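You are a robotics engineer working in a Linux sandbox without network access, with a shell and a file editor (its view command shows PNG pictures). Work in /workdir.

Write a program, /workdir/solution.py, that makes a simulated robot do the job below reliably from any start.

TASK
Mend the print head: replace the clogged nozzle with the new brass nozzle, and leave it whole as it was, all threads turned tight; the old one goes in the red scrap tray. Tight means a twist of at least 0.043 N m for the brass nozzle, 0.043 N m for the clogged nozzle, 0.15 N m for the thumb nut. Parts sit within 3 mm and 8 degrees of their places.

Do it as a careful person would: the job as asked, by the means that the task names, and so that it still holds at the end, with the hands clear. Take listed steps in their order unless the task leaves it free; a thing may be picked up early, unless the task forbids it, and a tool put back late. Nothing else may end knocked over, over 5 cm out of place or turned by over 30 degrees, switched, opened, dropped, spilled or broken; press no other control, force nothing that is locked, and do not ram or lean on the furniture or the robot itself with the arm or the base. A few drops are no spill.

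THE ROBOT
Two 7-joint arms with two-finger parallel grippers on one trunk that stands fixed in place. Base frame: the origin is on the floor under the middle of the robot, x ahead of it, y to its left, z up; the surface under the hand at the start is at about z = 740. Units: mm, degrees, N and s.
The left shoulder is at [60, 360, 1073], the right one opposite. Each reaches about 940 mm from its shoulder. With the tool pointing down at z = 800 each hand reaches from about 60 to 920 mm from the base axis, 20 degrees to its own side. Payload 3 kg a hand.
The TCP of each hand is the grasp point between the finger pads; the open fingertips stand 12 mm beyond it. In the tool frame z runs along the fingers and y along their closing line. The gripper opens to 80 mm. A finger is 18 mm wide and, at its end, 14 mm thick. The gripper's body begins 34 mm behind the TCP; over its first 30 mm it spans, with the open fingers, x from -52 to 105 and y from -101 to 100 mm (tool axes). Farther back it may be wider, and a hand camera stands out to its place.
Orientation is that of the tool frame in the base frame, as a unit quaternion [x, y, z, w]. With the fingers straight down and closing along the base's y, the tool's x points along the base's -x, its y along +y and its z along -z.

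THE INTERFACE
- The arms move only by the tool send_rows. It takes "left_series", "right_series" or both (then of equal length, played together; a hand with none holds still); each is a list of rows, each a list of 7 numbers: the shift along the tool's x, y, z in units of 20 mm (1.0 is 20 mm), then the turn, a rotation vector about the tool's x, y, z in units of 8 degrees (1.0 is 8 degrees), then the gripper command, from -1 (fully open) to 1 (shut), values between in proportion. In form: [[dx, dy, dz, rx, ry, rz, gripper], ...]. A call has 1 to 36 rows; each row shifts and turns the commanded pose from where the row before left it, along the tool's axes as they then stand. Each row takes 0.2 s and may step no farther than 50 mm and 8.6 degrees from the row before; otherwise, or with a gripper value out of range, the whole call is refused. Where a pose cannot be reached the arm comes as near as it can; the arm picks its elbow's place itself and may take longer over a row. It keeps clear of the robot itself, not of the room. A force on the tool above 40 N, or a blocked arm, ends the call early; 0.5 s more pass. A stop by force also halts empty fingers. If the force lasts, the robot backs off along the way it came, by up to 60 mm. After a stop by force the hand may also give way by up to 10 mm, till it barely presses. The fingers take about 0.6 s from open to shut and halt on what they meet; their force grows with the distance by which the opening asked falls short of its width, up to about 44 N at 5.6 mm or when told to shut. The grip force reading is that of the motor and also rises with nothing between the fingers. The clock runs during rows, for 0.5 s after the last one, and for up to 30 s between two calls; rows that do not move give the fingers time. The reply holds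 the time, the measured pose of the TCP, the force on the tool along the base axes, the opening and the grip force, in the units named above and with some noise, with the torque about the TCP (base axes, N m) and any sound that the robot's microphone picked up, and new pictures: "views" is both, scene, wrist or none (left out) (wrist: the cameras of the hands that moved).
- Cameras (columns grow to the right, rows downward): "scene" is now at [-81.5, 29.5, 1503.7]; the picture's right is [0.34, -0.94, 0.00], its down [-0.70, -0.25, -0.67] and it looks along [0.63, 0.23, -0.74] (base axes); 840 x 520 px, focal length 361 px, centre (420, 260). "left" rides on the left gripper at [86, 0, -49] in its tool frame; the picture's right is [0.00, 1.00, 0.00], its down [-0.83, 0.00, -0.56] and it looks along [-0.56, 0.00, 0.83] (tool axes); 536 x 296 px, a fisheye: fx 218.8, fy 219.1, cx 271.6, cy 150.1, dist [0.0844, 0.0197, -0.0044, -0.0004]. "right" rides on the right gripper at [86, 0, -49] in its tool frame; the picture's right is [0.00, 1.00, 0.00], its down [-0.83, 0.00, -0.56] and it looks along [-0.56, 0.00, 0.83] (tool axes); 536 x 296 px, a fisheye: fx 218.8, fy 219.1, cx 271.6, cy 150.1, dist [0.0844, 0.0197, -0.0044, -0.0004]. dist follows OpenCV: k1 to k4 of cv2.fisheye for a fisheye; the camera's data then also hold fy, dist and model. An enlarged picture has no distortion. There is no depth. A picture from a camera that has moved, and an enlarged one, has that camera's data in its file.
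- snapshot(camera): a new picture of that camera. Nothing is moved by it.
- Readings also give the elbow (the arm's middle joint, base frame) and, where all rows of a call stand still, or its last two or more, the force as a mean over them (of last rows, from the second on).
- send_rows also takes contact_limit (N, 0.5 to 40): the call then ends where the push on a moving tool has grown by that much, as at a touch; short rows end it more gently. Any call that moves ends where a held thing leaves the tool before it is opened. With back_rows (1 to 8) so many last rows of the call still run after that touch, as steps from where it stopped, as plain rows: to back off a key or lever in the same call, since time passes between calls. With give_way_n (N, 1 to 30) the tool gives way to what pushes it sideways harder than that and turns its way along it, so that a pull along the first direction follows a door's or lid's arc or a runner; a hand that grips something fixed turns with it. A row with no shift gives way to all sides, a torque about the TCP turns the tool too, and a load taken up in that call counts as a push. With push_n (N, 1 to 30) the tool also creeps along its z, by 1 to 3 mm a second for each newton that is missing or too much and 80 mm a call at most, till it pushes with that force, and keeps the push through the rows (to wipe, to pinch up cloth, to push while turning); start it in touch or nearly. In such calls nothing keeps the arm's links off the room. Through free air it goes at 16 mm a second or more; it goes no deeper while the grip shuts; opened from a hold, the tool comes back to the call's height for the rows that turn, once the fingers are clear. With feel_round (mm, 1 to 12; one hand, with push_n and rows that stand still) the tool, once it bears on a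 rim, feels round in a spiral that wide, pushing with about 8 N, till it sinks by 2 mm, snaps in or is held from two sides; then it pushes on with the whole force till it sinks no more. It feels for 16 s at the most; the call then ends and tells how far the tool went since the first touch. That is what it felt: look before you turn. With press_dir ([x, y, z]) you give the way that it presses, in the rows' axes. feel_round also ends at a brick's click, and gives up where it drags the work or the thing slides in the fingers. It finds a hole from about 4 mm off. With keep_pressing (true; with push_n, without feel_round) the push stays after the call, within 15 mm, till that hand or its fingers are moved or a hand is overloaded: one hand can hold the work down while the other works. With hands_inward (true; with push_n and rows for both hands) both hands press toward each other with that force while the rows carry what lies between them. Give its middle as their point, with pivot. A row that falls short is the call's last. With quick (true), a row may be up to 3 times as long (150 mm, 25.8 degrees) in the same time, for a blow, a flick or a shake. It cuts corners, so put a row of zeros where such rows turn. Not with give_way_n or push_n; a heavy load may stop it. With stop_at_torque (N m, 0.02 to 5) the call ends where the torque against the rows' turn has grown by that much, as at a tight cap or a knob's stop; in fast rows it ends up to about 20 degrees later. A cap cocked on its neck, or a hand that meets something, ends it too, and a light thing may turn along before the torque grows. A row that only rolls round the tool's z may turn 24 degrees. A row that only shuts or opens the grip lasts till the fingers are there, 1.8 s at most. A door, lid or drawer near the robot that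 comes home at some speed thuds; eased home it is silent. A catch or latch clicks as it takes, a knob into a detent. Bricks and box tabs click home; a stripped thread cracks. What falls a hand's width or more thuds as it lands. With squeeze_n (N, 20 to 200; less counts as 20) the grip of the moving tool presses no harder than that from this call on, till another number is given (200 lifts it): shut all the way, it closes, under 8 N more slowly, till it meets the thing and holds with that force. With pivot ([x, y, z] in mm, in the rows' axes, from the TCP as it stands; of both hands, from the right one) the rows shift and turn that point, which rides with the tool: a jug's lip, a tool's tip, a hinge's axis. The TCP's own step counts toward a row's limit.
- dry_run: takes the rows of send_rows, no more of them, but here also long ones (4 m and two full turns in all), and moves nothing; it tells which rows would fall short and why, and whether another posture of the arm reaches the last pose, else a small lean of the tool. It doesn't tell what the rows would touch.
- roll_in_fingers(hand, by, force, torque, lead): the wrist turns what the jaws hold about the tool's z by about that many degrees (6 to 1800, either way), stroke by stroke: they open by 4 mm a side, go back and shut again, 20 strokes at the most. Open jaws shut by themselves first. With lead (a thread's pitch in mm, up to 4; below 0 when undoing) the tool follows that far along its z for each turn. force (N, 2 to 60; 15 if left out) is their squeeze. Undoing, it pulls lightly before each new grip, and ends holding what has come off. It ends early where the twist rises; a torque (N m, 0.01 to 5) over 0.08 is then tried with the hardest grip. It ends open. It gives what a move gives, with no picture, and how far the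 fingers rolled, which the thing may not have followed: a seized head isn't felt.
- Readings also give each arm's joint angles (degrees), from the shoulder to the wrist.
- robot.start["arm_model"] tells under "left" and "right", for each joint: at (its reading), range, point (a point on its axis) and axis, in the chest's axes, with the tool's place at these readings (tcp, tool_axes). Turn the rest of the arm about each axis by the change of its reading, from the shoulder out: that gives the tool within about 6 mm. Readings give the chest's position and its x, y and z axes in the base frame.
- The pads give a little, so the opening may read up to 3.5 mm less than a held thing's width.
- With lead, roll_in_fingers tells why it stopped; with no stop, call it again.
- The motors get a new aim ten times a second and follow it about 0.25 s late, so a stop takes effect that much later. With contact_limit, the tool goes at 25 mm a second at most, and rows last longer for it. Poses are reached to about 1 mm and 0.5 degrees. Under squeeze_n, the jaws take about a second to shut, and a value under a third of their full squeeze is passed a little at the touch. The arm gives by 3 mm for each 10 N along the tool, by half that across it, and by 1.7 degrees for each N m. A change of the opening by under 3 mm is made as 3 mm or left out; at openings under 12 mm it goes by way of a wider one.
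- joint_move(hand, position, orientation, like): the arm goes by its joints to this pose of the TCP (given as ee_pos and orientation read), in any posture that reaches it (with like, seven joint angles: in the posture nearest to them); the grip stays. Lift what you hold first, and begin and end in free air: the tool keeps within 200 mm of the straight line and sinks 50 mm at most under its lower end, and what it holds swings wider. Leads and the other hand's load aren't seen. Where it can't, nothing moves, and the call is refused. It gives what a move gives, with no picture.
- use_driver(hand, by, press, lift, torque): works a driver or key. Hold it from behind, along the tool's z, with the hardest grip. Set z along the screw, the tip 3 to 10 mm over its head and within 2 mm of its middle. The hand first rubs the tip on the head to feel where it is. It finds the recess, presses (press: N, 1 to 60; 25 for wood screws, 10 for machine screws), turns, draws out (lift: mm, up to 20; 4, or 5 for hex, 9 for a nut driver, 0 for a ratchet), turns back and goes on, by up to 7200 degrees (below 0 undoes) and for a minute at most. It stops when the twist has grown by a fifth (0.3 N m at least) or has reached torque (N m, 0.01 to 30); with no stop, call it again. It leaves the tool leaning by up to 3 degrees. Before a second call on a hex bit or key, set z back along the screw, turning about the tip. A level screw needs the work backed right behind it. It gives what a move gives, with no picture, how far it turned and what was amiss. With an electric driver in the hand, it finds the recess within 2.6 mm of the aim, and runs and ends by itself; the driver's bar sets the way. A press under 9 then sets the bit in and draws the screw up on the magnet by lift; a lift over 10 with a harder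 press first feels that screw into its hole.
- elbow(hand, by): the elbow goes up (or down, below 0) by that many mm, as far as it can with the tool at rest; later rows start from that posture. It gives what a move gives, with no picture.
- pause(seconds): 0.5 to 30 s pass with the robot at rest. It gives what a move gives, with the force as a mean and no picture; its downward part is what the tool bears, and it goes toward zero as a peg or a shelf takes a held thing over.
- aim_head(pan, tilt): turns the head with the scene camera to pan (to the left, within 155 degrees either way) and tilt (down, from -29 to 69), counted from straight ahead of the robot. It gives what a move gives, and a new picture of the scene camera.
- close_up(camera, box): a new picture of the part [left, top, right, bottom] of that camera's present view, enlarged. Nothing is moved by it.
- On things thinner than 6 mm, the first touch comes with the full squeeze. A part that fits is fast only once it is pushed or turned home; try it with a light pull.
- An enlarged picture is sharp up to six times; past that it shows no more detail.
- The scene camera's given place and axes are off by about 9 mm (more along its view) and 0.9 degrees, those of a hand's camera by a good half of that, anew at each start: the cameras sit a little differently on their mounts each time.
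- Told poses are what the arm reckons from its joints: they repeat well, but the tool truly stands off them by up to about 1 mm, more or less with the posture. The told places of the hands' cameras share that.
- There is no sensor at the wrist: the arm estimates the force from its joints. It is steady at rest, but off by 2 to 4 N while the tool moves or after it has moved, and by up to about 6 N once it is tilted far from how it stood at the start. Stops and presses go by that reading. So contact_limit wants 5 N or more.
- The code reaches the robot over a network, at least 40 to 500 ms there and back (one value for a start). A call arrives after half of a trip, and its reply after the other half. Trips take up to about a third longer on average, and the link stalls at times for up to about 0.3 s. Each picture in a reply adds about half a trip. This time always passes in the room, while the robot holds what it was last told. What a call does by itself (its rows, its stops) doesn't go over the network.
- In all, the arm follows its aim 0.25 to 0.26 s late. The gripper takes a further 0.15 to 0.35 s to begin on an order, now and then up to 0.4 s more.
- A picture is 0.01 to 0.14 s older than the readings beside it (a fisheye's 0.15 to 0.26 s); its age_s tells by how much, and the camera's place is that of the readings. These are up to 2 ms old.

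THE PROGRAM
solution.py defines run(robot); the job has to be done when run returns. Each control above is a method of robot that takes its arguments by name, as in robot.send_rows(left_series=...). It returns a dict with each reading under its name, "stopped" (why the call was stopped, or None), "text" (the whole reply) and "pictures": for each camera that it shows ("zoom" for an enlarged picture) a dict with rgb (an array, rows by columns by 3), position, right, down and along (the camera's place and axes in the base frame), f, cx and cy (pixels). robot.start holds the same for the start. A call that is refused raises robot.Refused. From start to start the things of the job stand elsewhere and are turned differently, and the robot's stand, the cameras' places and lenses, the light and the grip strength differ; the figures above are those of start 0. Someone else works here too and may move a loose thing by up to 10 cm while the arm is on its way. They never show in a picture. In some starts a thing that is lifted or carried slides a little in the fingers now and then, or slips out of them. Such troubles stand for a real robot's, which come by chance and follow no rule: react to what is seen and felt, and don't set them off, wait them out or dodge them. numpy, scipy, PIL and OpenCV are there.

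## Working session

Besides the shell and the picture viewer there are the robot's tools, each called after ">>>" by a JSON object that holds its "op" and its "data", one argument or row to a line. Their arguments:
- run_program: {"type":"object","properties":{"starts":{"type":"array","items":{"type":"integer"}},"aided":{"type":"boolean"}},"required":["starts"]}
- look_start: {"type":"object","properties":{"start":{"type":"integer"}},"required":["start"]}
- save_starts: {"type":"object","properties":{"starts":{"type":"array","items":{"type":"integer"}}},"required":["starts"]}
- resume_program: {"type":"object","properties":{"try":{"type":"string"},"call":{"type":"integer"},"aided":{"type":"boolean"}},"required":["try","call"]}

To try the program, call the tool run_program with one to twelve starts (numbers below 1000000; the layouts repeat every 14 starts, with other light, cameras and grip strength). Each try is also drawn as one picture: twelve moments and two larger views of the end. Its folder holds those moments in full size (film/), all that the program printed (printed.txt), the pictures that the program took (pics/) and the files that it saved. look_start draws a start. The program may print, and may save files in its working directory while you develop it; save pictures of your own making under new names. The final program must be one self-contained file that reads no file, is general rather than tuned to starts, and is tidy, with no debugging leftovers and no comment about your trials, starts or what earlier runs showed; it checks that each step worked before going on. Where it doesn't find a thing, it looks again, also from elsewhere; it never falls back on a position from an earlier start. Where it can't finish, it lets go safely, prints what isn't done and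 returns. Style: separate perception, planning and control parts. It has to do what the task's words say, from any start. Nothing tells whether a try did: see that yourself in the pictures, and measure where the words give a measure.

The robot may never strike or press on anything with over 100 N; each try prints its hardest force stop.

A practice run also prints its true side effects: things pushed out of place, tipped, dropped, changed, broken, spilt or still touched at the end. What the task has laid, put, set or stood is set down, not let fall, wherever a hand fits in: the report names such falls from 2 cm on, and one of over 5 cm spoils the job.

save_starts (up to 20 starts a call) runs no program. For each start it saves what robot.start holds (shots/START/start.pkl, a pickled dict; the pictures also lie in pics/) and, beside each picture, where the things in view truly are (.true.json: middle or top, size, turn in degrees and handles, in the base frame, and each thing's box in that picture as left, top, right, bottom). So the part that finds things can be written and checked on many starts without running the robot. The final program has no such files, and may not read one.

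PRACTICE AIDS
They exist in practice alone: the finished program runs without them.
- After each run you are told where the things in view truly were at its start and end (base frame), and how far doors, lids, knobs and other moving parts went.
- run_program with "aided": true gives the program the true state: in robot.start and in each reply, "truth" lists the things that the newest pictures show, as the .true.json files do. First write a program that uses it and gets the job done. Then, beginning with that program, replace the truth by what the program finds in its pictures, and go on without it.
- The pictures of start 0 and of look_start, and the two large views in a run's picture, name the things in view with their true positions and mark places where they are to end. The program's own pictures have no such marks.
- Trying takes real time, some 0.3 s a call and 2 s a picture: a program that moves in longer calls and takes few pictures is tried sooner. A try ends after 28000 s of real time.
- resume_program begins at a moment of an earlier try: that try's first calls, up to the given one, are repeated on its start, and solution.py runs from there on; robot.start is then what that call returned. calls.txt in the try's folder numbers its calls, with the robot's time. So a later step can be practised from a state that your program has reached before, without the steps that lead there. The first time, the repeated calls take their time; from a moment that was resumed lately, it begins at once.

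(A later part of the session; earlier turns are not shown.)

```bash
cd /workdir && cat src/c_plan.py
```

```text
# ======================================================================================================================
# PLANNING: what the arms can reach, what they must keep clear of, and which poses to choose
# ======================================================================================================================

HOVER = 32.0


def pointing(position, camera_side, lean=0.0):
    """A tool pose: fingers down and the camera toward an azimuth, then the fingers swung that way by lean."""
    return shift(*position) @ turn(z=camera_side) @ turn(x=180) @ turn(y=lean)


def between(first, last, share):
    position = (1 - share) * at(first) + share * at(last)
    return put_at(first @ turn(*share * turn_of(inv(first) @ last)), position)


class Chain:
    """The kinematics of one arm. Joint angles come in rows of seven."""
    STRETCHED = 42.0    # the least bend of the elbow to work with
    SEEDS = np.array([(20, 35, 0, 95, j5, 55, j7) for j5 in (0, -100, 100) for j7 in (-150, -45, 60)], float)

    def __init__(self, start, side):
        model, chest, tool = start["arm_model"][side], np.eye(4), np.eye(4)
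        chest[:3] = np.c_[np.transpose(start["chest axes"]), start["chest position"]]
        tool[:3] = np.c_[Rotation.from_matrix(np.transpose(model["tool_axes"])).as_matrix(), model["tcp"]]
        self.zero, (self.low, self.high) = np.array(model["at"]), np.transpose(model["range"])
        self.points, self.axes = moved(chest, model["point"]), np.array(model["axis"]) @ chest[:3, :3].T
        self.tool, self.shoulder = chest @ tool, self.points[0]
        self.wrist = moved(inv(self.tool), self.points[4])
        self.reach = length(self.forward(np.array([(0, 0, 0, self.STRETCHED, 0, 0, 0)]))[1][0, 4] - self.shoulder)

    def may_reach(self, pose):
        """A quick test: whether the wrist, which circles the tool's axis, can be near enough to the shoulder."""
        shoulder = moved(inv(pose), self.shoulder)
        return np.hypot(length(shoulder[:2]) - length(self.wrist[:2]), shoulder[2] - self.wrist[2]) < self.reach

    def forward(self, joints):
        """The tool's poses, and a point and the direction of each joint's axis."""
        poses, points, axes = np.tile(np.eye(4), (len(joints), 1, 1)), [], []
        for point, axis, angles in zip(self.points, self.axes, (joints - self.zero).T):
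            points.append(poses[:, :3] @ np.r_[point, 1])
            axes.append(poses[:, :3, :3] @ axis)
            step = np.tile(np.eye(4), (len(joints), 1, 1))
            step[:, :3, :3] = Rotation.from_rotvec(angles[:, None] * axis, degrees=True).as_matrix()
            step[:, :3, 3] = point - step[:, :3, :3] @ point
            poses = poses @ step
        return poses @ self.tool, np.stack(points, axis=1), np.stack(axes, axis=1)

    def solve(self, goals, joints, steps=36, margin=8):
        """Joint angles for each goal from the given ones, with the elbow up; and which goals they reach."""
        goals, joints = np.array(goals), np.array(joints, float)
        for step in range(steps):
            poses, points, axes = self.forward(joints)
            twist = Rotation.from_matrix(goals[:, :3, :3] @ poses[:, :3, :3].transpose(0, 2, 1)).as_rotvec()
            errors = np.c_[goals[:, :3, 3] - poses[:, :3, 3], 200 * twist]
            slopes = np.concatenate([np.cross(axes, poses[:, None, :3, 3] - points), 200 * axes], axis=2)
            back = slopes @ inv(slopes.transpose(0, 2, 1) @ slopes + 100 * np.eye(6))
            pull = -joints * (0.05, 0, 0.3, 0, 0.03, 0, 0) * (step < steps - 8)
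            pull -= np.einsum("nij,nkj,nk->ni", back, slopes, pull)
            change = np.degrees(np.einsum("nij,nj->ni", back, errors)) + pull
            change *= np.minimum(1, 20 / np.abs(change).max(axis=1, keepdims=True).clip(1e-9))
            joints = np.clip(joints + change, self.low + margin, self.high - margin)
        return joints, (np.linalg.norm(errors, axis=1) < 1) & (joints[:, 3] > self.STRETCHED)

    def strain(self, joints):
        """How near to its limits, to full stretch and to a straight wrist each posture is."""
        limits = ((2 * joints - self.low - self.high) / (self.high - self.low)) ** 8
        stretch, straight = np.maximum(65 - joints[:, 3], 0) / 15, np.maximum(30 - joints[:, 5], 0) / 12
        return limits.sum(axis=1) + (joints[:, 2] / 40) ** 2 + stretch ** 2 + straight ** 2 + (joints[:, 4] / 160) ** 2

    def postures(self, goals, present):
        """The best joint angles for each goal, and their cost, which is infinite where none reach it."""
        seeds = np.vstack([present, self.SEEDS])
        joints, reached = self.solve(np.repeat(goals, len(seeds), axis=0), np.tile(seeds, (len(goals), 1)))
        costs = np.where(reached, self.strain(joints) + np.abs(joints - present).max(axis=1) / 200, np.inf)
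        best = np.arange(len(goals)) * len(seeds) + costs.reshape(len(goals), -1).argmin(axis=1)
        return joints[best], costs[best]

    def links(self, joints):
        """Balls (x, y, z, radius) round the wrist and the forearm in each posture."""
        points = self.forward(joints)[1]
        forearm = [points[:, 4] + share * (points[:, 3] - points[:, 4]) for share in (0, 0.25, 0.5, 0.75, 1)]
        return np.pad(np.stack(forearm, axis=1), ((0, 0), (0, 0), (0, 1)), constant_values=80)


def balls_on(xs, ys, zs, spacing, radius):
    """Balls (x, y, z, radius) on the faces of a box."""
    spans = [np.linspace(*span, 2 + int(abs(span[1] - span[0]) / spacing)) for span in (xs, ys, zs)]
    points = box(*spans)
    points = points[np.any((points == points.min(axis=0)) | (points == points.max(axis=0)), axis=1)]
    return np.c_[points, np.full(len(points), radius)]


HAND_BALLS = np.vstack([balls_on((-22, 22), (-101, 101), (-34, -50), 9, 6), balls_on((-32, 32), (-101, 101), (-50, -105), 12, 6),
                        balls_on((-53, -28), (-18, 18), (-50, -88), 9, 6), balls_on((28, 108), (-15, 15), (-46, -80), 10, 6),
                        [(x, y, z, 58) for z in (-130, -170, -210, -250) for x, y in ((0, 0), (25, 25), (25, -25))]])


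@lru_cache(maxsize=128)
def tool_balls(opening):
    """Balls on the hand, in the tool's frame; their radii are the margins to keep."""
    levels = (((0, 14), (-6, FINGERTIP)), ((7, 20), (-18, -6)), ((12, 28), (-34, -18)))
    return np.vstack([HAND_BALLS, *(balls_on((-9, 9), side * (opening / 2 + np.array(ys)), zs, 7, 2)
                                    for side in (-1, 1) for ys, zs in levels)])


def carried(pose, balls):
    return np.c_[moved(pose, balls[:, :3]), balls[:, 3]]


class Room:
    """What is known of the table and the things on it."""

    def __init__(self, table):
        self.table = table
        self.places = {}            # the pose of each thing that is not in a hand and not lost
        self.overview = self.wood = self.top = None     # a view from above; where it shows bare wood, and the table

    def seat(self, kind):
        return self.places[HEAD] @ kind.seat

    def is_on_head(self, kind):
        return kind in self.places and length(moved(inv(self.seat(kind)), moved(self.places[kind], kind.middle))[:2]) < 10 \
            and self.places[kind][2, 3] > self.table + 60

    def is_about(self, point):
        """Whether a point is on the part of the table where the job's things may be."""
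        x, y, _ = moved(inv(self.places[HEAD]), point)
        pixel = self.overview.project([(*point[:2], self.table)])
        return abs(x) < 480 and -430 < y < 230 and (y < 0 or not self.overview.shows(pixel)[0] or sample(self.top, pixel)[0] > 0)

    def floor_at(self, point):
        """The height of what a thing rests on at a point: the table, or the tray's floor."""
        return self.table + TRAY_FLOOR * self.is_in_tray(point)

    def is_in_tray(self, point):
        return TRAY in self.places and bool(np.all(np.abs(moved(inv(self.places[TRAY]), point)[:2]) < (56, 41)))

    def solids(self, without=()):
        return [(pose @ frame, np.array(spans, float)) for kind, pose in self.places.items() if kind not in without
                for frame, *spans in kind.solids]

    def pieces(self, without=()):
        return [moved(pose, box(*spans)) for pose, spans in self.solids(without)]

    def clearance(self, balls, without=()):
        """The least gap between balls and things; below zero where they overlap, or where one sinks into the table."""
        gap = np.inf if np.min(balls[:, 2] - balls[:, 3]) > self.table - 3 else -1.0
        for pose, spans in self.solids(without):
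            outside = np.abs(moved(inv(pose), balls[:, :3]) - spans.mean(axis=1)) - np.ptp(spans, axis=1) / 2
            gap = min(gap, np.min(np.linalg.norm(np.maximum(outside, 0), axis=1) - balls[:, 3]))
        return gap

    def is_bare(self, points):
        pixels = self.overview.project(points)
        return np.mean(self.overview.shows(pixels) & (sample(self.wood, pixels) > 0)) > 0.97

    def free_spots(self, radius, without=()):
        """(cost, point) for places on the table with room for a thing, cheap ones near the front of the print head."""
        spots = []
        for x, y in itertools.product(range(-340, 341, 20), range(-160, 221, 20)):
            point = moved(self.places[HEAD], (x, y, 0))
            if self.is_in_tray(point) or not self.is_bare(point + np.vstack([disc(radius + 28, 0), disc(radius / 2, 0)])):
                continue
            gap = self.clearance(np.array([(*point + 8 * UP, 0)]), without) - radius
            if gap > 30:
                spots.append((np.hypot(x, y - 60) / 100 + max(0, 60 - gap) / 20 + (y < 0), point))
        return sorted(spots, key=lambda spot: spot[0])


@dataclass
class Option:
    """A tool pose to go down to from straight above."""
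    cost: float
    pose: np.ndarray
    opening: float
    rise: float = HOVER
    joints: np.ndarray = None
    target: np.ndarray = None       # where the held thing is to be

    @property
    def hover(self):
        return shift(z=self.rise) @ self.pose


def choose(room, chain, present, options, without=(), batch=24):
    """The cheapest option that the arm reaches with the hand clear of things all the way down, or None."""
    def clear_ones():
        for option in sorted(options, key=lambda option: option.cost):
            if chain.may_reach(option.pose) and all(
                    room.clearance(carried(shift(z=rise) @ option.pose, tool_balls(round(option.opening))), without) > 0
                    for rise in (0, option.rise, option.rise / 2)):
                yield option

    candidates = clear_ones()
    for _ in range(8):
        group = list(itertools.islice(candidates, batch))
        if not group:
            break
        joints, costs = chain.postures([option.pose for option in group], present)
        upper, reached = chain.solve([option.hover for option in group], joints, steps=10)
        clear = [room.clearance(links) > 0 for links in chain.links(joints)]
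        costs = np.where(reached & clear, costs + [option.cost for option in group], np.inf)
        best = costs.argmin()
        if np.isfinite(costs[best]):
            return replace(group[best], cost=costs[best], joints=upper[best])
    return None


def route(room, chain, start, present, goal, joints, balls):
    """Tool poses that lead from start to goal clear of things: up, across by the joints, and down. Or None."""
    def gap(pose):
        return room.clearance(carried(pose, balls))

    allowed = min(0, gap(start), gap(goal)) - 0.5
    for height, back in ((-np.inf, 0), *itertools.product((170, 215, 300), (0,)), (215, 120), (320, 150)):
        ends = [put_at(pose, np.r_[at(pose)[:2] - back * heading(azimuth(at(pose) - chain.shoulder))[:2],
                                   max(pose[2, 3], room.table + height)]) for pose in (start, goal)]
        (first, last), reached = chain.solve(ends, [present, joints], steps=8, margin=0)
        if not reached.all() and height > 0:
            continue
        shares = np.linspace(0, 1, 2 + int(max(np.abs(last - first).max() / 5, length(at(ends[1]) - at(ends[0])) / 22)))
        postures = first + shares[:, None] * (last - first)
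        poses = chain.forward(postures)[0]
        across = [pose @ between(inv(poses[0]) @ ends[0], inv(poses[-1]) @ ends[1], share) for pose, share in zip(poses, shares)]
        climbs = [shift(z=end[2, 3] - pose[2, 3]) @ pose for pose, end in zip((start, goal), ends)]
        legs = [between(a, b, share) for a, b in ((start, climbs[0]), (climbs[0], ends[0]), (ends[1], climbs[1]), (climbs[1], goal))
                for share in np.linspace(0, 1, 2 + int(length(at(a) - at(b)) / 15))]
        lowest = min(start[2, 3], goal[2, 3], room.table + 70) - 3
        if (all(gap(pose) > allowed for pose in legs) and all(gap(pose) > allowed + 4 * (2 < k < len(across) - 3) and pose[2, 3] > lowest
                                                            for k, pose in enumerate(across))
                and all(room.clearance(links) > -10 for links in chain.links(postures))):
            return [climbs[0], *across, climbs[1], goal]
    return None


def stands(pose):
    return angle_between(pose[:3, 2], UP) < 25


def lies(pose):
    return abs(angle_between(pose[:3, 2], UP) - 90) < 35


def above_floor(room, pose):
    """The tool pose, raised if its fingertips would touch what is under them."""
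    lowest = moved(pose, box((-9, 9), (0,), (FINGERTIP,)))[:, 2].min()
    return shift(z=max(0.0, room.floor_at(at(pose)) + 0.4 - lowest)) @ pose


def top_grips(room, kind, pose, leans=(0,)):
    """Grips on a thing that stands, across its axis; on the duct, across its length too."""
    sides = azimuth(pose[:3, 0]) + np.array((0, 180) if kind is DUCT else range(0, 360, 45 if kind is NUT else 15))
    height = kind.grip - kind.thread * (pose[2, 3] < room.table + 60)
    pad = moved(pose, (0, 0, height - 7) if stands(pose) else kind.middle)
    return [Option(abs(lean) / 10, above_floor(room, pointing(pad, side, lean) @ shift(z=-7)), 2 * kind.radius + 12)
            for side in sides for lean in leans]


def side_grips(room, kind, pose, skews, leans):
    """Grips on a thing that lies. With no skew, the jaws close across it and the camera is on the side of its top."""
    options, size = [], np.ptp(kind.corners[:, 2])
    for skew, lean in itertools.product(skews, leans):
        slant = abs((skew + 90) % 180 - 90)
        lengthwise = slant > 60
        pad = moved(pose, (0, 0, size / 2) if lengthwise else kind.middle)
        width = 2 * kind.radius + (size - 2 * kind.radius) * min(1.0, slant / 60)
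        cost = abs(lean + 10) / 15 + (2 + (90 - slant) / 10 if lengthwise else slant / 10)
        grip = above_floor(room, pointing(pad, azimuth(pose[:3, 2]) + skew, lean) @ shift(z=-4))
        options += [Option(cost + extra, grip, width + play) for play, extra in ((14, 0), (7, 1))]
    return options


def mounting_grips(room, kind, pose):
    """Grips from which the thing can go straight onto its seat."""
    if kind is NEW_NOZZLE:
        return side_grips(room, kind, pose, (0,), (-10, -5, 0, -17, -24)) if lies(pose) else []
    return top_grips(room, kind, pose) if stands(pose) else []


def any_grips(room, kind, pose):
    """All grips on a thing, also those where one finger of the wide open hand sweeps it out of a tight place."""
    leans = (0, 10, -10, 20, -20, 30, 40)
    grips = side_grips(room, kind, pose, range(0, 360, 10), leans) if lies(pose) else top_grips(room, kind, pose, leans)
    grips += [Option(grip.cost + 5, grip.pose @ shift(y=side * (80 - grip.opening) / 2), 80) for grip in grips for side in (-1, 1)]
    if kind in (NUT, SOCK, DUCT) and not stands(pose):
        for grip in grips:
            grip.cost += min(cost for cost, _ in attitudes(kind, inv(grip.pose) @ pose, (-20, 45)))
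    return grips


def attitudes(kind, held, leans=range(-25, 81, 5)):
    """(cost, attitude) for the ways to set a held thing down: a nozzle as flat as can be, the rest as upright."""
    poses = [pointing((0, 0, 0), 0, lean) @ held for lean in leans]
    tilts = [angle_between(pose[:3, 2], UP) for pose in poses]
    if kind in (NEW_NOZZLE, OLD_NOZZLE):
        return [(abs(tilt - 90) / 30 + abs(lean) / 60, pose) for tilt, lean, pose in zip(tilts, leans, poses)]
    upright = [(0.0, np.eye(4))] if tilts[np.argmin(np.abs(leans))] < 15 else []
    return upright or [(tilt / 4, pose) for tilt, pose in zip(tilts, poses)]


def seatings(room, kind, held):
    """Tool poses that bring a held thing to its seat, or to the start of its thread."""
    seat = room.seat(kind) @ shift(z=kind.thread)
    return [Option(0, seat @ turn(z=spin) @ inv(held), 2 * kind.radius + 8, kind.entry - kind.thread + 12,
                   target=seat @ turn(z=spin)) for spin in ((0,) if kind is DUCT else range(0, 360, 10))]


def resting(room, kind, pose, spot):
    """The pose moved so that the thing's middle is over the spot and its lowest point on what is under it."""
    pose = shift(*spot - moved(pose, kind.middle)) @ pose
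    return shift(z=room.floor_at(spot) - moved(pose, kind.corners)[:, 2].min()) @ pose


def placings(room, kind, held, spots, opening):
    """Tool poses that set a held thing down at one of the (cost, spot)s; a nozzle best with its tip toward the robot."""
    options, front = [], room.places[HEAD][:3, 1]
    for (extra, attitude), yaw in itertools.product(attitudes(kind, held), range(0, 360, 30)):
        target = resting(room, kind, turn(z=yaw) @ attitude, at(room.places[HEAD]))
        tool = target @ inv(held)
        if tool_balls_sink(room, tool):
            continue
        extra += angle_between((target[:3, 2] if kind is NEW_NOZZLE else tool[:3, 0]), front) / 150
        for cost, spot in spots:
            step = shift(*np.r_[spot[:2], room.floor_at(spot)] - np.r_[at(room.places[HEAD])[:2], room.table])
            options.append(Option(cost + extra, above_floor(room, step @ tool), opening, target=step @ target))
    return options


def tool_balls_sink(room, tool):
    return np.min(moved(tool, HAND_BALLS[:, :3])[:, 2] - HAND_BALLS[:, 3]) < room.table - 3


def tray_spots(room):
    return [(np.hypot(x, y) / 25, moved(room.places[TRAY], (x, y, 0))) for x in (-24, 0, 24) for y in (-12, 0, 12)]


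LOOKOUTS = (((0, 60, 285), 90), ((40, -10, 215), 0), ((-40, -10, 215), 180), ((200, 50, 230), 90), ((-200, 50, 230), 90))


def lookouts(room, chain, position, camera_side):
    """Tool poses near one of LOOKOUTS, which are places and camera sides in the print head's frame."""
    head = room.places[HEAD]
    point = moved(head, position)
    homeward = heading(azimuth(chain.shoulder - point))
    return [Option(abs(swing) / 10 + back / 20, pointing(point + back * homeward, azimuth(head[:3, 0]) + camera_side + swing), 80, 0)
            for swing in (0, 20, -20) for back in (0, 40, 90, 150, 220)]


def parking(chain, pan):
    """A tool pose near the arm's shoulder, out of the way of the scene camera at that pan."""
    outward = np.sign(chain.shoulder[1])
    swing = outward * np.clip(1.8 * (outward * pan - 15), 0, 90)
    return pointing(chain.shoulder + 270 * heading(swing) + 27 * UP, swing + 180)


def effort(room, chain, present):
    """How hard it is for an arm to reach the nut and the nozzle from above, and the bore from the side."""
    sideways = inv(pointing((0, 0, 10.5), 0, -10)) @ NEW_NOZZLE.rests[0][0]
    tasks = [top_grips(room, kind, room.seat(kind)) for kind in (NUT, OLD_NOZZLE)] + [seatings(room, NEW_NOZZLE, sideways)]
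    options = [choose(room, chain, present, task, (NUT, DUCT, SOCK, OLD_NOZZLE)) for task in tasks]
    return sum(option.cost if option else 100 for option in options)
```

```bash
cd /workdir && cat src/d_ctrl.py
```

```text
# ======================================================================================================================
# CONTROL: one arm with its gripper and camera
# ======================================================================================================================

class Setback(Exception):
    """A step has not worked. The job takes stock and tries it again."""


class Hand:
    STRIDE, SWING = 30.0, 7.0       # the longest row in free air
    TOUCH = 6.0                     # N, what counts as a touch

    def __init__(self, robot, side, room):
        self.robot, self.side, self.room = robot, side, room
        self.chain = Chain(robot.start, side)
        self.read(robot.start)
        self.lens = robot.start["pictures"][side]
        self.camera = inv(self.pose) @ camera_pose(self.lens)
        self.order = self.opening           # the opening asked for
        self.mount = None                   # the camera's error, once it is known
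        self.load = self.held = None        # what the hand holds, and that thing's pose in the tool's frame

    def read(self, reply):
        self.pose = shift(*reply[f"{self.side}_ee_pos"])
        self.pose[:3, :3] = Rotation.from_quat(reply[f"{self.side}_orientation"]).as_matrix()
        self.joints = np.array(reply[f"{self.side}_joint angles"], float)
        self.opening = reply[f"{self.side}_gripper_width"]

    def send(self, steps, **options):
        """Play steps, which are poses in the tool's frame. Returns the last reply."""
        rows = [[*(at(step) / 20).tolist(), *(turn_of(step) / 8).tolist(), float(np.clip(1 - self.order / 40, -1, 1))]
                for step in steps]
        for first in range(0, len(rows), 36):
            reply = self.robot.send_rows(**{f"{self.side}_series": rows[first:first + 36]}, **options)
            self.read(reply)
            if self.load and self.opening < 2:
                kind, self.load = self.load, None
                raise Setback(f"the {kind.name} has slipped out of the fingers")
            if reply["stopped"]:
                break
        return reply

    def steps(self, poses, stride):
        steps = []
        for first, last in zip([self.pose, *poses], poses):
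            count = max(length(at(last) - at(first)) / stride, length(turn_of(inv(first) @ last)) / self.SWING)
            stations = [between(first, last, share) for share in np.linspace(0, 1, 2 + int(count))]
            steps += [inv(a) @ b for a, b in zip(stations, stations[1:]) if not is_near(a, b, 0.02, 0.01)]
        return steps or [np.eye(4)]

    def follow(self, poses, stride=STRIDE):
        """Go through poses in free air."""
        stopped = self.send(self.steps(poses, stride))["stopped"]
        if stopped:
            raise Setback(f"the {self.side} arm was stopped: {stopped}")

    def settle(self, goal, within=0.35):
        for _ in range(4):
            if is_near(self.pose, goal, within, 0.3):
                return
            self.follow([goal], 10)
        if not is_near(self.pose, goal, 2, 1.5):
            raise Setback(f"the {self.side} arm has not reached its pose")

    def choose(self, options, without=()):
        return choose(self.room, self.chain, self.joints, options, without)

    def travel(self, option):
        """Go to the pose above an option, clear of things, and open the empty hand as the option needs."""
        balls = tool_balls(max(option.opening, self.opening))
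        if self.load:
            corners = moved(self.held, self.load.corners[::3])
            balls = np.vstack([tool_balls(self.opening), np.c_[corners, np.full(len(corners), 4)]])
        else:
            self.order = option.opening
        poses = route(self.room, self.chain, self.pose, self.joints, option.hover, option.joints, balls)
        if poses:
            self.follow(poses)
        if not poses or not is_near(self.pose, option.hover, 10, 3):
            self.swing_over(option)
        self.settle(option.hover, 1.0)
        self.send([np.eye(4)] * 2)

    def swing_over(self, option):
        """Change the arm's posture by its joints, high above the things and drawn back from them."""
        def aloft(pose):
            outward = at(pose) - self.chain.shoulder
            place = self.chain.shoulder + min(length(outward[:2]), 480) * heading(azimuth(outward))
            return put_at(pose, np.r_[place[:2], self.room.table + 300])

        def climbed(pose):
            return shift(z=max(0, self.room.table + 170 - pose[2, 3])) @ pose

        self.follow([climbed(self.pose), aloft(self.pose)])
        goal = aloft(option.hover)
        like = self.chain.solve([goal], [option.joints])[0][0]
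        self.read(self.robot.joint_move(hand=self.side, position=at(goal).tolist(), like=like.tolist(),
                                        orientation=Rotation.from_matrix(goal[:3, :3]).as_quat().tolist()))
        self.follow([climbed(option.hover), option.hover])

    def rise(self, height, stride=6):
        self.follow([shift(z=height) @ self.pose], stride)

    def lower(self, goal, stride=4):
        """Go to a pose below, slowly at the end, or as far as a touch allows. Returns the height left to go."""
        stations = [shift(z=min(5, self.pose[2, 3] - goal[2, 3])) @ goal, goal]
        for station, pace in zip(stations, (stride, 1.2)):
            if self.send(self.steps([station], pace), contact_limit=self.TOUCH)["stopped"]:
                break
        return self.pose[2, 3] - goal[2, 3]

    def push(self, force, **options):
        """Press straight down for a moment, then ease off."""
        down = (self.pose[:3, :3].T @ -UP).tolist()
        self.send([np.eye(4)] * 8, push_n=force, press_dir=down, **options)
        self.send([np.eye(4)] * 6, push_n=1, press_dir=down)

    def open(self, opening):
        self.order, self.load = opening, None
        self.send([np.eye(4)])

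    def close(self, kind, pose):
        """Shut the jaws on a thing that is at the given pose."""
        self.order = 0
        self.send([np.eye(4)], squeeze_n=kind.squeeze)
        if self.opening < 2:
            raise Setback(f"the jaws have missed the {kind.name}")
        self.take(kind, pose)

    def take(self, kind, pose):
        held = inv(self.pose) @ pose
        self.load, self.held = kind, shift(y=-moved(held, kind.middle)[1]) @ held
        self.room.places.pop(kind, None)

    def screw(self, way, **options):
        """Turn what is between the jaws along its thread, in (1) or out (-1), until that stops. Returns why it did."""
        self.load, place = None, at(self.pose) if way < 0 else options.pop("place")
        for _ in range(8):
            reply = self.robot.roll_in_fingers(hand=self.side, by=1800 * way, lead=PITCH * way, force=20, **options)
            self.read(reply)
            self.order = 0 if reply[f"{self.side}_grip_force"] > 3 else self.opening
            if reply["stopped"]:
                return reply["stopped"]
            self.settle(pointing((*place[:2], self.pose[2, 3] if way < 0 else place[2]), azimuth(self.pose[:3, 0])), 0.6)
        return "it turns without end"

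    def look(self, point, zoom):
        box = zoom_box(self.lens, moved(inv(self.pose @ self.camera), point), zoom)
        picture = self.robot.close_up(camera=self.side, box=box)["pictures"]["zoom"]
        return View(picture, self.pose, self.opening, np.zeros(6) if self.mount is None else self.mount)

    def look_at(self, kind, point):
        """A view of a point, enlarged to suit the thing that is expected there."""
        distance = length(point - at(self.pose @ self.camera))
        return self.look(point, float(np.clip(2.5 * distance / (40 + 2.8 * kind.radius), 1.5, 6)))

    def check_load(self):
        """See how the held thing sits in the fingers. Returns whether that could be made out."""
        view = self.look_at(self.load, moved(self.pose @ self.held, self.load.middle))
        held, quality = in_hand(view, self.load, self.held)
        if quality > SURE:
            self.held = held
        return quality > SURE
```

```bash
cd /workdir && cat src/e_job.py
```

```text
# ======================================================================================================================
# THE JOB
# ======================================================================================================================

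ATTEMPTS = 6
PARTS = (NUT, DUCT, SOCK, OLD_NOZZLE)


class Job:
    def __init__(self, robot):
        self.robot, self.room = robot, Room(TABLE_HEIGHT)
        self.hands = [Hand(robot, side, self.room) for side in ("left", "right")]       # the one that mends comes first
        self.busy = None                                                                # the one that is out at the table
        self.pan, self.tilt = robot.start["head pan, tilt"]

    def steps(self):
        return [("find the print head", self.find_head), ("measure the print head", self.measure_head),
                ("find the tray and the brass nozzle", self.find_things),
                *((f"take off the {kind.name}", partial(self.take_off, kind)) for kind in PARTS),
                *((f"fit the {kind.name}", partial(self.put_on, kind)) for kind in (NEW_NOZZLE, SOCK, DUCT, NUT)),
                ("check the clogged nozzle in the tray", self.check_tray)]

    def run(self):
        steps = self.steps()
        while steps and self.insist(steps[0][1]):
            steps.pop(0)
        self.insist(self.withdraw)
        print("Not done: " + "; ".join(name for name, _ in steps) if steps else "The print head is mended.")

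    def insist(self, step):
        for attempt in range(ATTEMPTS):
            try:
                if attempt:
                    self.back_off()
                step()
                return True
            except (Setback, self.robot.Refused) as setback:
                print(f"Setback: {setback}")
        return False

    def back_off(self):
        hand = self.busy
        if hand and not hand.load and hand.order < 20:
            hand.open(max(hand.opening + 12, 26))
        if hand and hand.pose[2, 3] < self.room.table + 200:
            hand.rise(35)

    def use(self, hand):
        """Make this hand the one at the table."""
        if self.busy not in (None, hand):
            self.park(self.busy)
        self.busy = hand
        if hand.mount is None:
            self.calibrate(hand)
        return hand

    def go(self, hand, options):
        option = hand.choose(options)
        if option:
            hand.travel(option)
        return option is not None

    def park(self, hand):
        self.go(hand, [Option(0, parking(hand.chain, self.pan), 80, 0)])

    def withdraw(self):
        if self.busy and self.busy.load:
            self.set_down(self.busy, self.table_spots)
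        if self.busy:
            self.park(self.busy)

    # ---- finding things ----

    def find_head(self):
        for pan in self.pan + np.array((0, -35, 35, -70, 70)):
            self.pan = float(np.clip(pan, -120, 120))
            for hand in self.hands:
                self.park(hand)
            picture = self.robot.aim_head(pan=self.pan, tilt=self.tilt)["pictures"]["scene"]
            wide, level = View(picture), self.room.table + HEAD.middle[2]
            for pixel in blobs(wide, HEAD, level, wide.hidden())[:3]:
                box = zoom_box(picture, moved(inv(wide.eye), wide.on_level(pixel, level)), 3.5)
                hits = search(View(self.robot.close_up(camera="scene", box=box)["pictures"]["zoom"]), HEAD, self.room.table, tries=2)
                if hits and hits[0][0] > 0.3:
                    self.set_head(hits[0][1])
                    self.room.places[LEAFLET] = self.room.places[HEAD] @ shift(y=-100) @ turn(z=-90)
                    self.hands.sort(key=lambda hand: effort(self.room, hand.chain, hand.joints))
                    return
        raise Setback("the print head is not to be seen")

    def set_head(self, pose):
        self.room.table = pose[2, 3]
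        self.room.places[HEAD] = shift(*at(pose)) @ turn(z=azimuth(pose[:3, 0]))
        self.room.places.update({kind: self.room.seat(kind) for kind in PARTS})

    def calibrate(self, hand):
        for lookout in LOOKOUTS:
            if self.go(hand, lookouts(self.room, hand.chain, *lookout)):
                self.pad_view = hand.look(at(hand.pose), 2)
                mount, quality = calibrate_on_pads(self.pad_view)
                if quality > 0.6:
                    hand.mount = mount
                    return
        raise Setback(f"the {hand.side} camera does not make out its fingers")

    def measure_head(self):
        """Look at the print head from above, then from all round, which also gives the camera's mount exactly."""
        hand, room = self.use(self.hands[0]), self.room
        self.go(hand, lookouts(room, hand.chain, *LOOKOUTS[0]))
        hits = search(hand.look(moved(room.places[HEAD], (0, 0, 70)), 3), HEAD, room.table, tries=2)
        if not hits or hits[0][0] < 0.25:
            raise Setback("the hand's camera does not make out the print head")
        self.set_head(hits[0][1])
        self.look_over(hand)
        views = [hand.look(moved(room.seat(DUCT), DUCT.middle), 2.6)
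                 for side in (170, 80, -10, -100) if self.go(hand, lookouts(room, hand.chain, (0, 0, 170), side))]
        mount, head, nut_yaw, quality = calibrate_on_head(self.pad_view, views, hand.mount, room.places[HEAD])
        if len(views) < 2 or quality < 0.5:
            raise Setback("the views of the print head do not agree")
        hand.mount = mount
        self.set_head(head)
        room.places[NUT] = room.seat(NUT) @ turn(z=nut_yaw)

    def look_over(self, hand):
        """See from the front where the table is bare, and where the leaflet and the holder stand."""
        room = self.room
        self.go(hand, lookouts(room, hand.chain, *LOOKOUTS[0]))
        room.overview = hand.look(moved(room.places[HEAD], (0, 0, 55)), 1.5)
        room.wood, room.top = wood_mask(room.overview), table_mask(room.overview, at(room.places[HEAD]))
        for kind in (LEAFLET, HOLDER):
            hits = search(room.overview, kind, room.table, room.is_about, room.pieces([kind]) if kind is HOLDER else ())
            if hits and hits[0][0] > SURE:
                room.places[kind] = hits[0][1]

    def find_things(self):
        for kind in (TRAY, NEW_NOZZLE):
            self.find(kind)

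    def scan(self, hand, kind, point, zoom):
        """Whether a thing is on the table in a view round a point. Each likely spot gets a closer look."""
        room = self.room
        others = room.pieces([kind, TRAY] if kind is not NUT else [kind])
        view, level = hand.look(point, zoom), room.table + moved(kind.rests[0][0], kind.middle)[2]
        spots = [view.on_level(pixel, level) for pixel in blobs(view, kind, level, view.hidden(others))[:40]]
        for spot in [spot for spot in spots if room.is_about(spot)][:3]:
            hits = search(hand.look_at(kind, spot), kind, room.floor_at(spot), lambda p: length(p - spot) < 15 + kind.radius, others, 2)
            if hits and hits[0][0] > SURE:
                room.places[kind] = hits[0][1]
                return True
        return False

    def find(self, kind):
        """Look for a thing from one place after another."""
        hand, room = self.busy, self.room
        room.places.pop(kind, None)
        for lookout in LOOKOUTS:
            if not self.go(hand, lookouts(room, hand.chain, *lookout)):
                continue
            middle = moved(room.places[HEAD], (lookout[0][0], 0, 0))
            tiles = [(middle + 55 * UP, 1.5)] + [(middle + x * room.places[HEAD][:3, 0], 2.2) for x in (-230, 230)]
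            if any(self.scan(hand, kind, *tile) for tile in tiles) or self.is_back_on_seat(hand, kind):
                return
        raise Setback(f"the {kind.name} is not to be seen")

    def is_back_on_seat(self, hand, kind):
        if kind.seat is None:
            return False
        height, quality = self.height_on_seat(hand, kind)
        if quality > 0.6:
            self.room.places[kind] = self.room.seat(kind) @ shift(z=height)
        return quality > 0.6

    def height_on_seat(self, hand, kind):
        seat = self.room.seat(kind)
        return on_seat(hand.look_at(kind, moved(seat, kind.middle)), kind, seat)

    def locate(self, hand, kind):
        """Look again at a thing on the table, and for it if it is no longer there."""
        if kind not in self.room.places:
            return self.find(kind)
        room, pose = self.room, self.room.places[kind]
        middle, others = moved(pose, kind.middle), room.pieces([kind, TRAY])
        view = hand.look_at(kind, middle)
        hits = [refine(view, kind, pose, others=others, reach=4)[::-1]]
        if hits[0][0] < 0.7:
            hits += search(view, kind, room.floor_at(middle), room.is_about, others, 2)
        quality, pose = max(hits, key=lambda hit: hit[0])
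        if quality > SURE:
            room.places[kind] = pose
        else:
            self.find(kind)

    # ---- handling things ----

    def approach(self, hand, plan, look, without=()):
        """Hover over the best of plan()'s options, and look() and plan anew until that stays. None if there is none."""
        option = hand.choose(plan(), without)
        for _ in range(5):
            if option is None:
                return None
            hand.travel(option)
            look()
            option = hand.choose(plan(), without)
            if option and is_near(hand.pose, option.hover, 6, 8) and (hand.load or abs(option.opening - hand.order) < 3):
                hand.settle(option.hover)
                return option
        raise Setback("the thing keeps changing its place")

    def pick(self, hand, kind, grips):
        """Take a thing from the table with one of the given grips. Returns whether the hand has such a grip."""
        def plan():
            return [] if self.room.is_on_head(kind) else grips(self.room, kind, self.room.places[kind])

        if not hand.choose(plan(), [kind]):
            return False
        option = self.approach(self.use(hand), plan, partial(self.locate, hand, kind), [kind])
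        if option is None:
            return False
        left = hand.lower(option.pose)
        if left > 3.5:
            raise Setback(f"the hand meets something on its way down to the {kind.name}")
        if left > 0.8:
            hand.rise(0.5)
        hand.close(kind, self.room.places[kind])
        hand.rise(HOVER)
        return True

    def pick_anyhow(self, kind, hands):
        for hand in hands:
            if self.pick(hand, kind, any_grips):
                return hand
        raise Setback(f"no hand can get at the {kind.name}")

    def table_spots(self, kind, taker=None):
        """Free places for a thing, with a preference for those near the hand that is to take it up again."""
        spots = self.room.free_spots(np.linalg.norm(kind.corners[:, :2], axis=1).max() if kind is DUCT else 20)
        shoulder = (taker or self.hands[0]).chain.shoulder
        spots = [(cost + max(0, length((spot - shoulder)[:2]) - 620) / 40, spot) for cost, spot in spots]
        return sorted(spots, key=lambda spot: spot[0])[:40]

    def set_down(self, hand, spots, look=lambda: None):
        """Set the held thing down at one of spots(thing). Returns whether the hand reaches any."""
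        kind = hand.load
        opening = min(80, max(hand.opening, 2 * kind.radius) + 12)
        option = self.approach(hand, lambda: placings(self.room, kind, hand.held, spots(kind), opening),
                               lambda: (hand.check_load(), look()))
        if option is None:
            return False
        if hand.lower(shift(z=-1.5) @ option.pose) > 14:
            raise Setback(f"something is in the way of the {kind.name}")
        self.room.places[kind] = hand.pose @ hand.held
        hand.open(opening)
        hand.rise(HOVER)
        return True

    def take_off(self, kind):
        """Take a part off the print head and put it away."""
        room = self.room
        if not self.busy.load and kind not in room.places:
            self.find(kind)
        if room.is_on_head(kind):
            self.pull_off(self.use(self.hands[0]), kind)
        if kind is OLD_NOZZLE:
            self.scrap()
        elif self.busy.load and not self.set_down(self.busy, self.table_spots):
            raise Setback(f"there is no room for the {kind.name}")

    def reach_seat(self, hand, kind):
        """Bring the open hand down round a part on the print head."""
        pose = self.room.places[kind]
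        option = hand.choose(top_grips(self.room, kind, shift(z=self.room.seat(kind)[2, 3] - pose[2, 3]) @ pose), PARTS + (NEW_NOZZLE,))
        if option is None:
            raise Setback(f"the {kind.name} is out of reach")
        hand.travel(option)
        hand.settle(option.hover)
        if hand.lower(option.pose) > 2.5:
            raise Setback(f"the hand meets something on its way down to the {kind.name}")
        hand.settle(option.pose)

    def pull_off(self, hand, kind):
        self.reach_seat(hand, kind)
        grip = inv(hand.pose) @ self.room.seat(kind)
        if kind.thread:
            stopped = hand.screw(-1)
            if hand.order > 0 or "come off" not in stopped:
                raise Setback(f"the {kind.name} has not come off: {stopped}")
            hand.close(kind, hand.pose @ grip)
        else:
            hand.close(kind, self.room.seat(kind))
        hand.rise(kind.entry + 12, 3)
        hand.check_load()

    def scrap(self):
        """Lay the clogged nozzle in the tray; by way of the table and the other hand if this one does not reach."""
        room = self.room
        for _ in range(3):
            if not self.busy.load:
                if room.is_in_tray(moved(room.places[OLD_NOZZLE], OLD_NOZZLE.middle)):
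                    return
                self.pick_anyhow(OLD_NOZZLE, sorted(self.hands, key=lambda hand: length(at(room.places[TRAY]) - hand.chain.shoulder)))
            hand = self.busy
            if not self.set_down(hand, lambda kind: tray_spots(room), partial(self.locate, hand, TRAY)):
                other = self.hands[1 - self.hands.index(hand)]
                if not self.set_down(hand, partial(self.table_spots, taker=other)):
                    break
            self.locate(hand, OLD_NOZZLE)
        raise Setback("the clogged nozzle does not get to the tray")

    def put_on(self, kind):
        """Bring a part to its seat and make it fast."""
        room, hand = self.room, self.hands[0]
        if not self.busy.load and kind not in room.places:
            self.find(kind)
        for _ in range(4):
            if room.is_on_head(kind):
                break
            if (hand.load or not self.busy.load and self.pick(hand, kind, mounting_grips)) and self.seat(hand, kind):
                break
            carrier = self.busy if self.busy.load else self.pick_anyhow(kind, self.hands)
            if not self.set_down(carrier, self.table_spots):
                raise Setback(f"there is no room for the {kind.name}")
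            self.locate(carrier, kind)
        else:
            raise Setback(f"the {kind.name} does not come to lie in a way that lets it be fitted")
        self.fasten(self.use(hand), kind)

    def seat(self, hand, kind):
        """Lower the held part onto its seat or its thread. Returns whether it is held in a way that allows that."""
        if not hand.check_load():
            return False
        option = self.approach(hand, lambda: seatings(self.room, kind, hand.held), hand.check_load, PARTS + (NEW_NOZZLE,))
        if option is None:
            return False
        hand.settle(shift(z=kind.entry - kind.thread + 3) @ option.pose, 0.25)
        if hand.lower(shift(z=-1) @ option.pose, 2) > 4.5:
            hand.push(8, feel_round=4)
        if hand.pose[2, 3] > option.pose[2, 3] + 3.5:
            raise Setback(f"the {kind.name} does not go onto its seat")
        if angle_between(hand.pose[:3, 2], -UP) > 5:
            hand.open(option.opening)
            self.room.places[kind] = option.target
            hand.rise(HOVER)
        return True

    def fasten(self, hand, kind):
        if not hand.load:
            self.reach_seat(hand, kind)
        if kind.thread:
            self.room.places[kind] = self.room.seat(kind)
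            stopped = hand.screw(1, place=moved(self.room.seat(kind), (0, 0, kind.grip)), torque=kind.torque)
            if "rose to the torque" not in stopped:
                raise Setback(f"the {kind.name} has not come tight: {stopped}")
        else:
            if not hand.load:
                hand.close(kind, self.room.places[kind])
            hand.push(25 if kind is SOCK else 8)
            self.room.places[kind] = self.room.seat(kind)
        hand.open(max(hand.opening, 2 * kind.radius + 12))
        hand.rise(HOVER)
        height, quality = self.height_on_seat(hand, kind)
        if quality < SURE:
            del self.room.places[kind]
        if quality < SURE or height > 1.5:
            raise Setback(f"the {kind.name} is not down on its seat")

    def check_tray(self):
        room = self.room
        if not self.busy.load:
            self.go(self.busy, lookouts(room, self.busy.chain, moved(inv(room.places[HEAD]), at(room.places[TRAY])) + (0, -20, 215), 90))
            for kind in (TRAY, OLD_NOZZLE):
                self.locate(self.busy, kind)
        self.scrap()


def run(robot):
    Job(robot).run()
```

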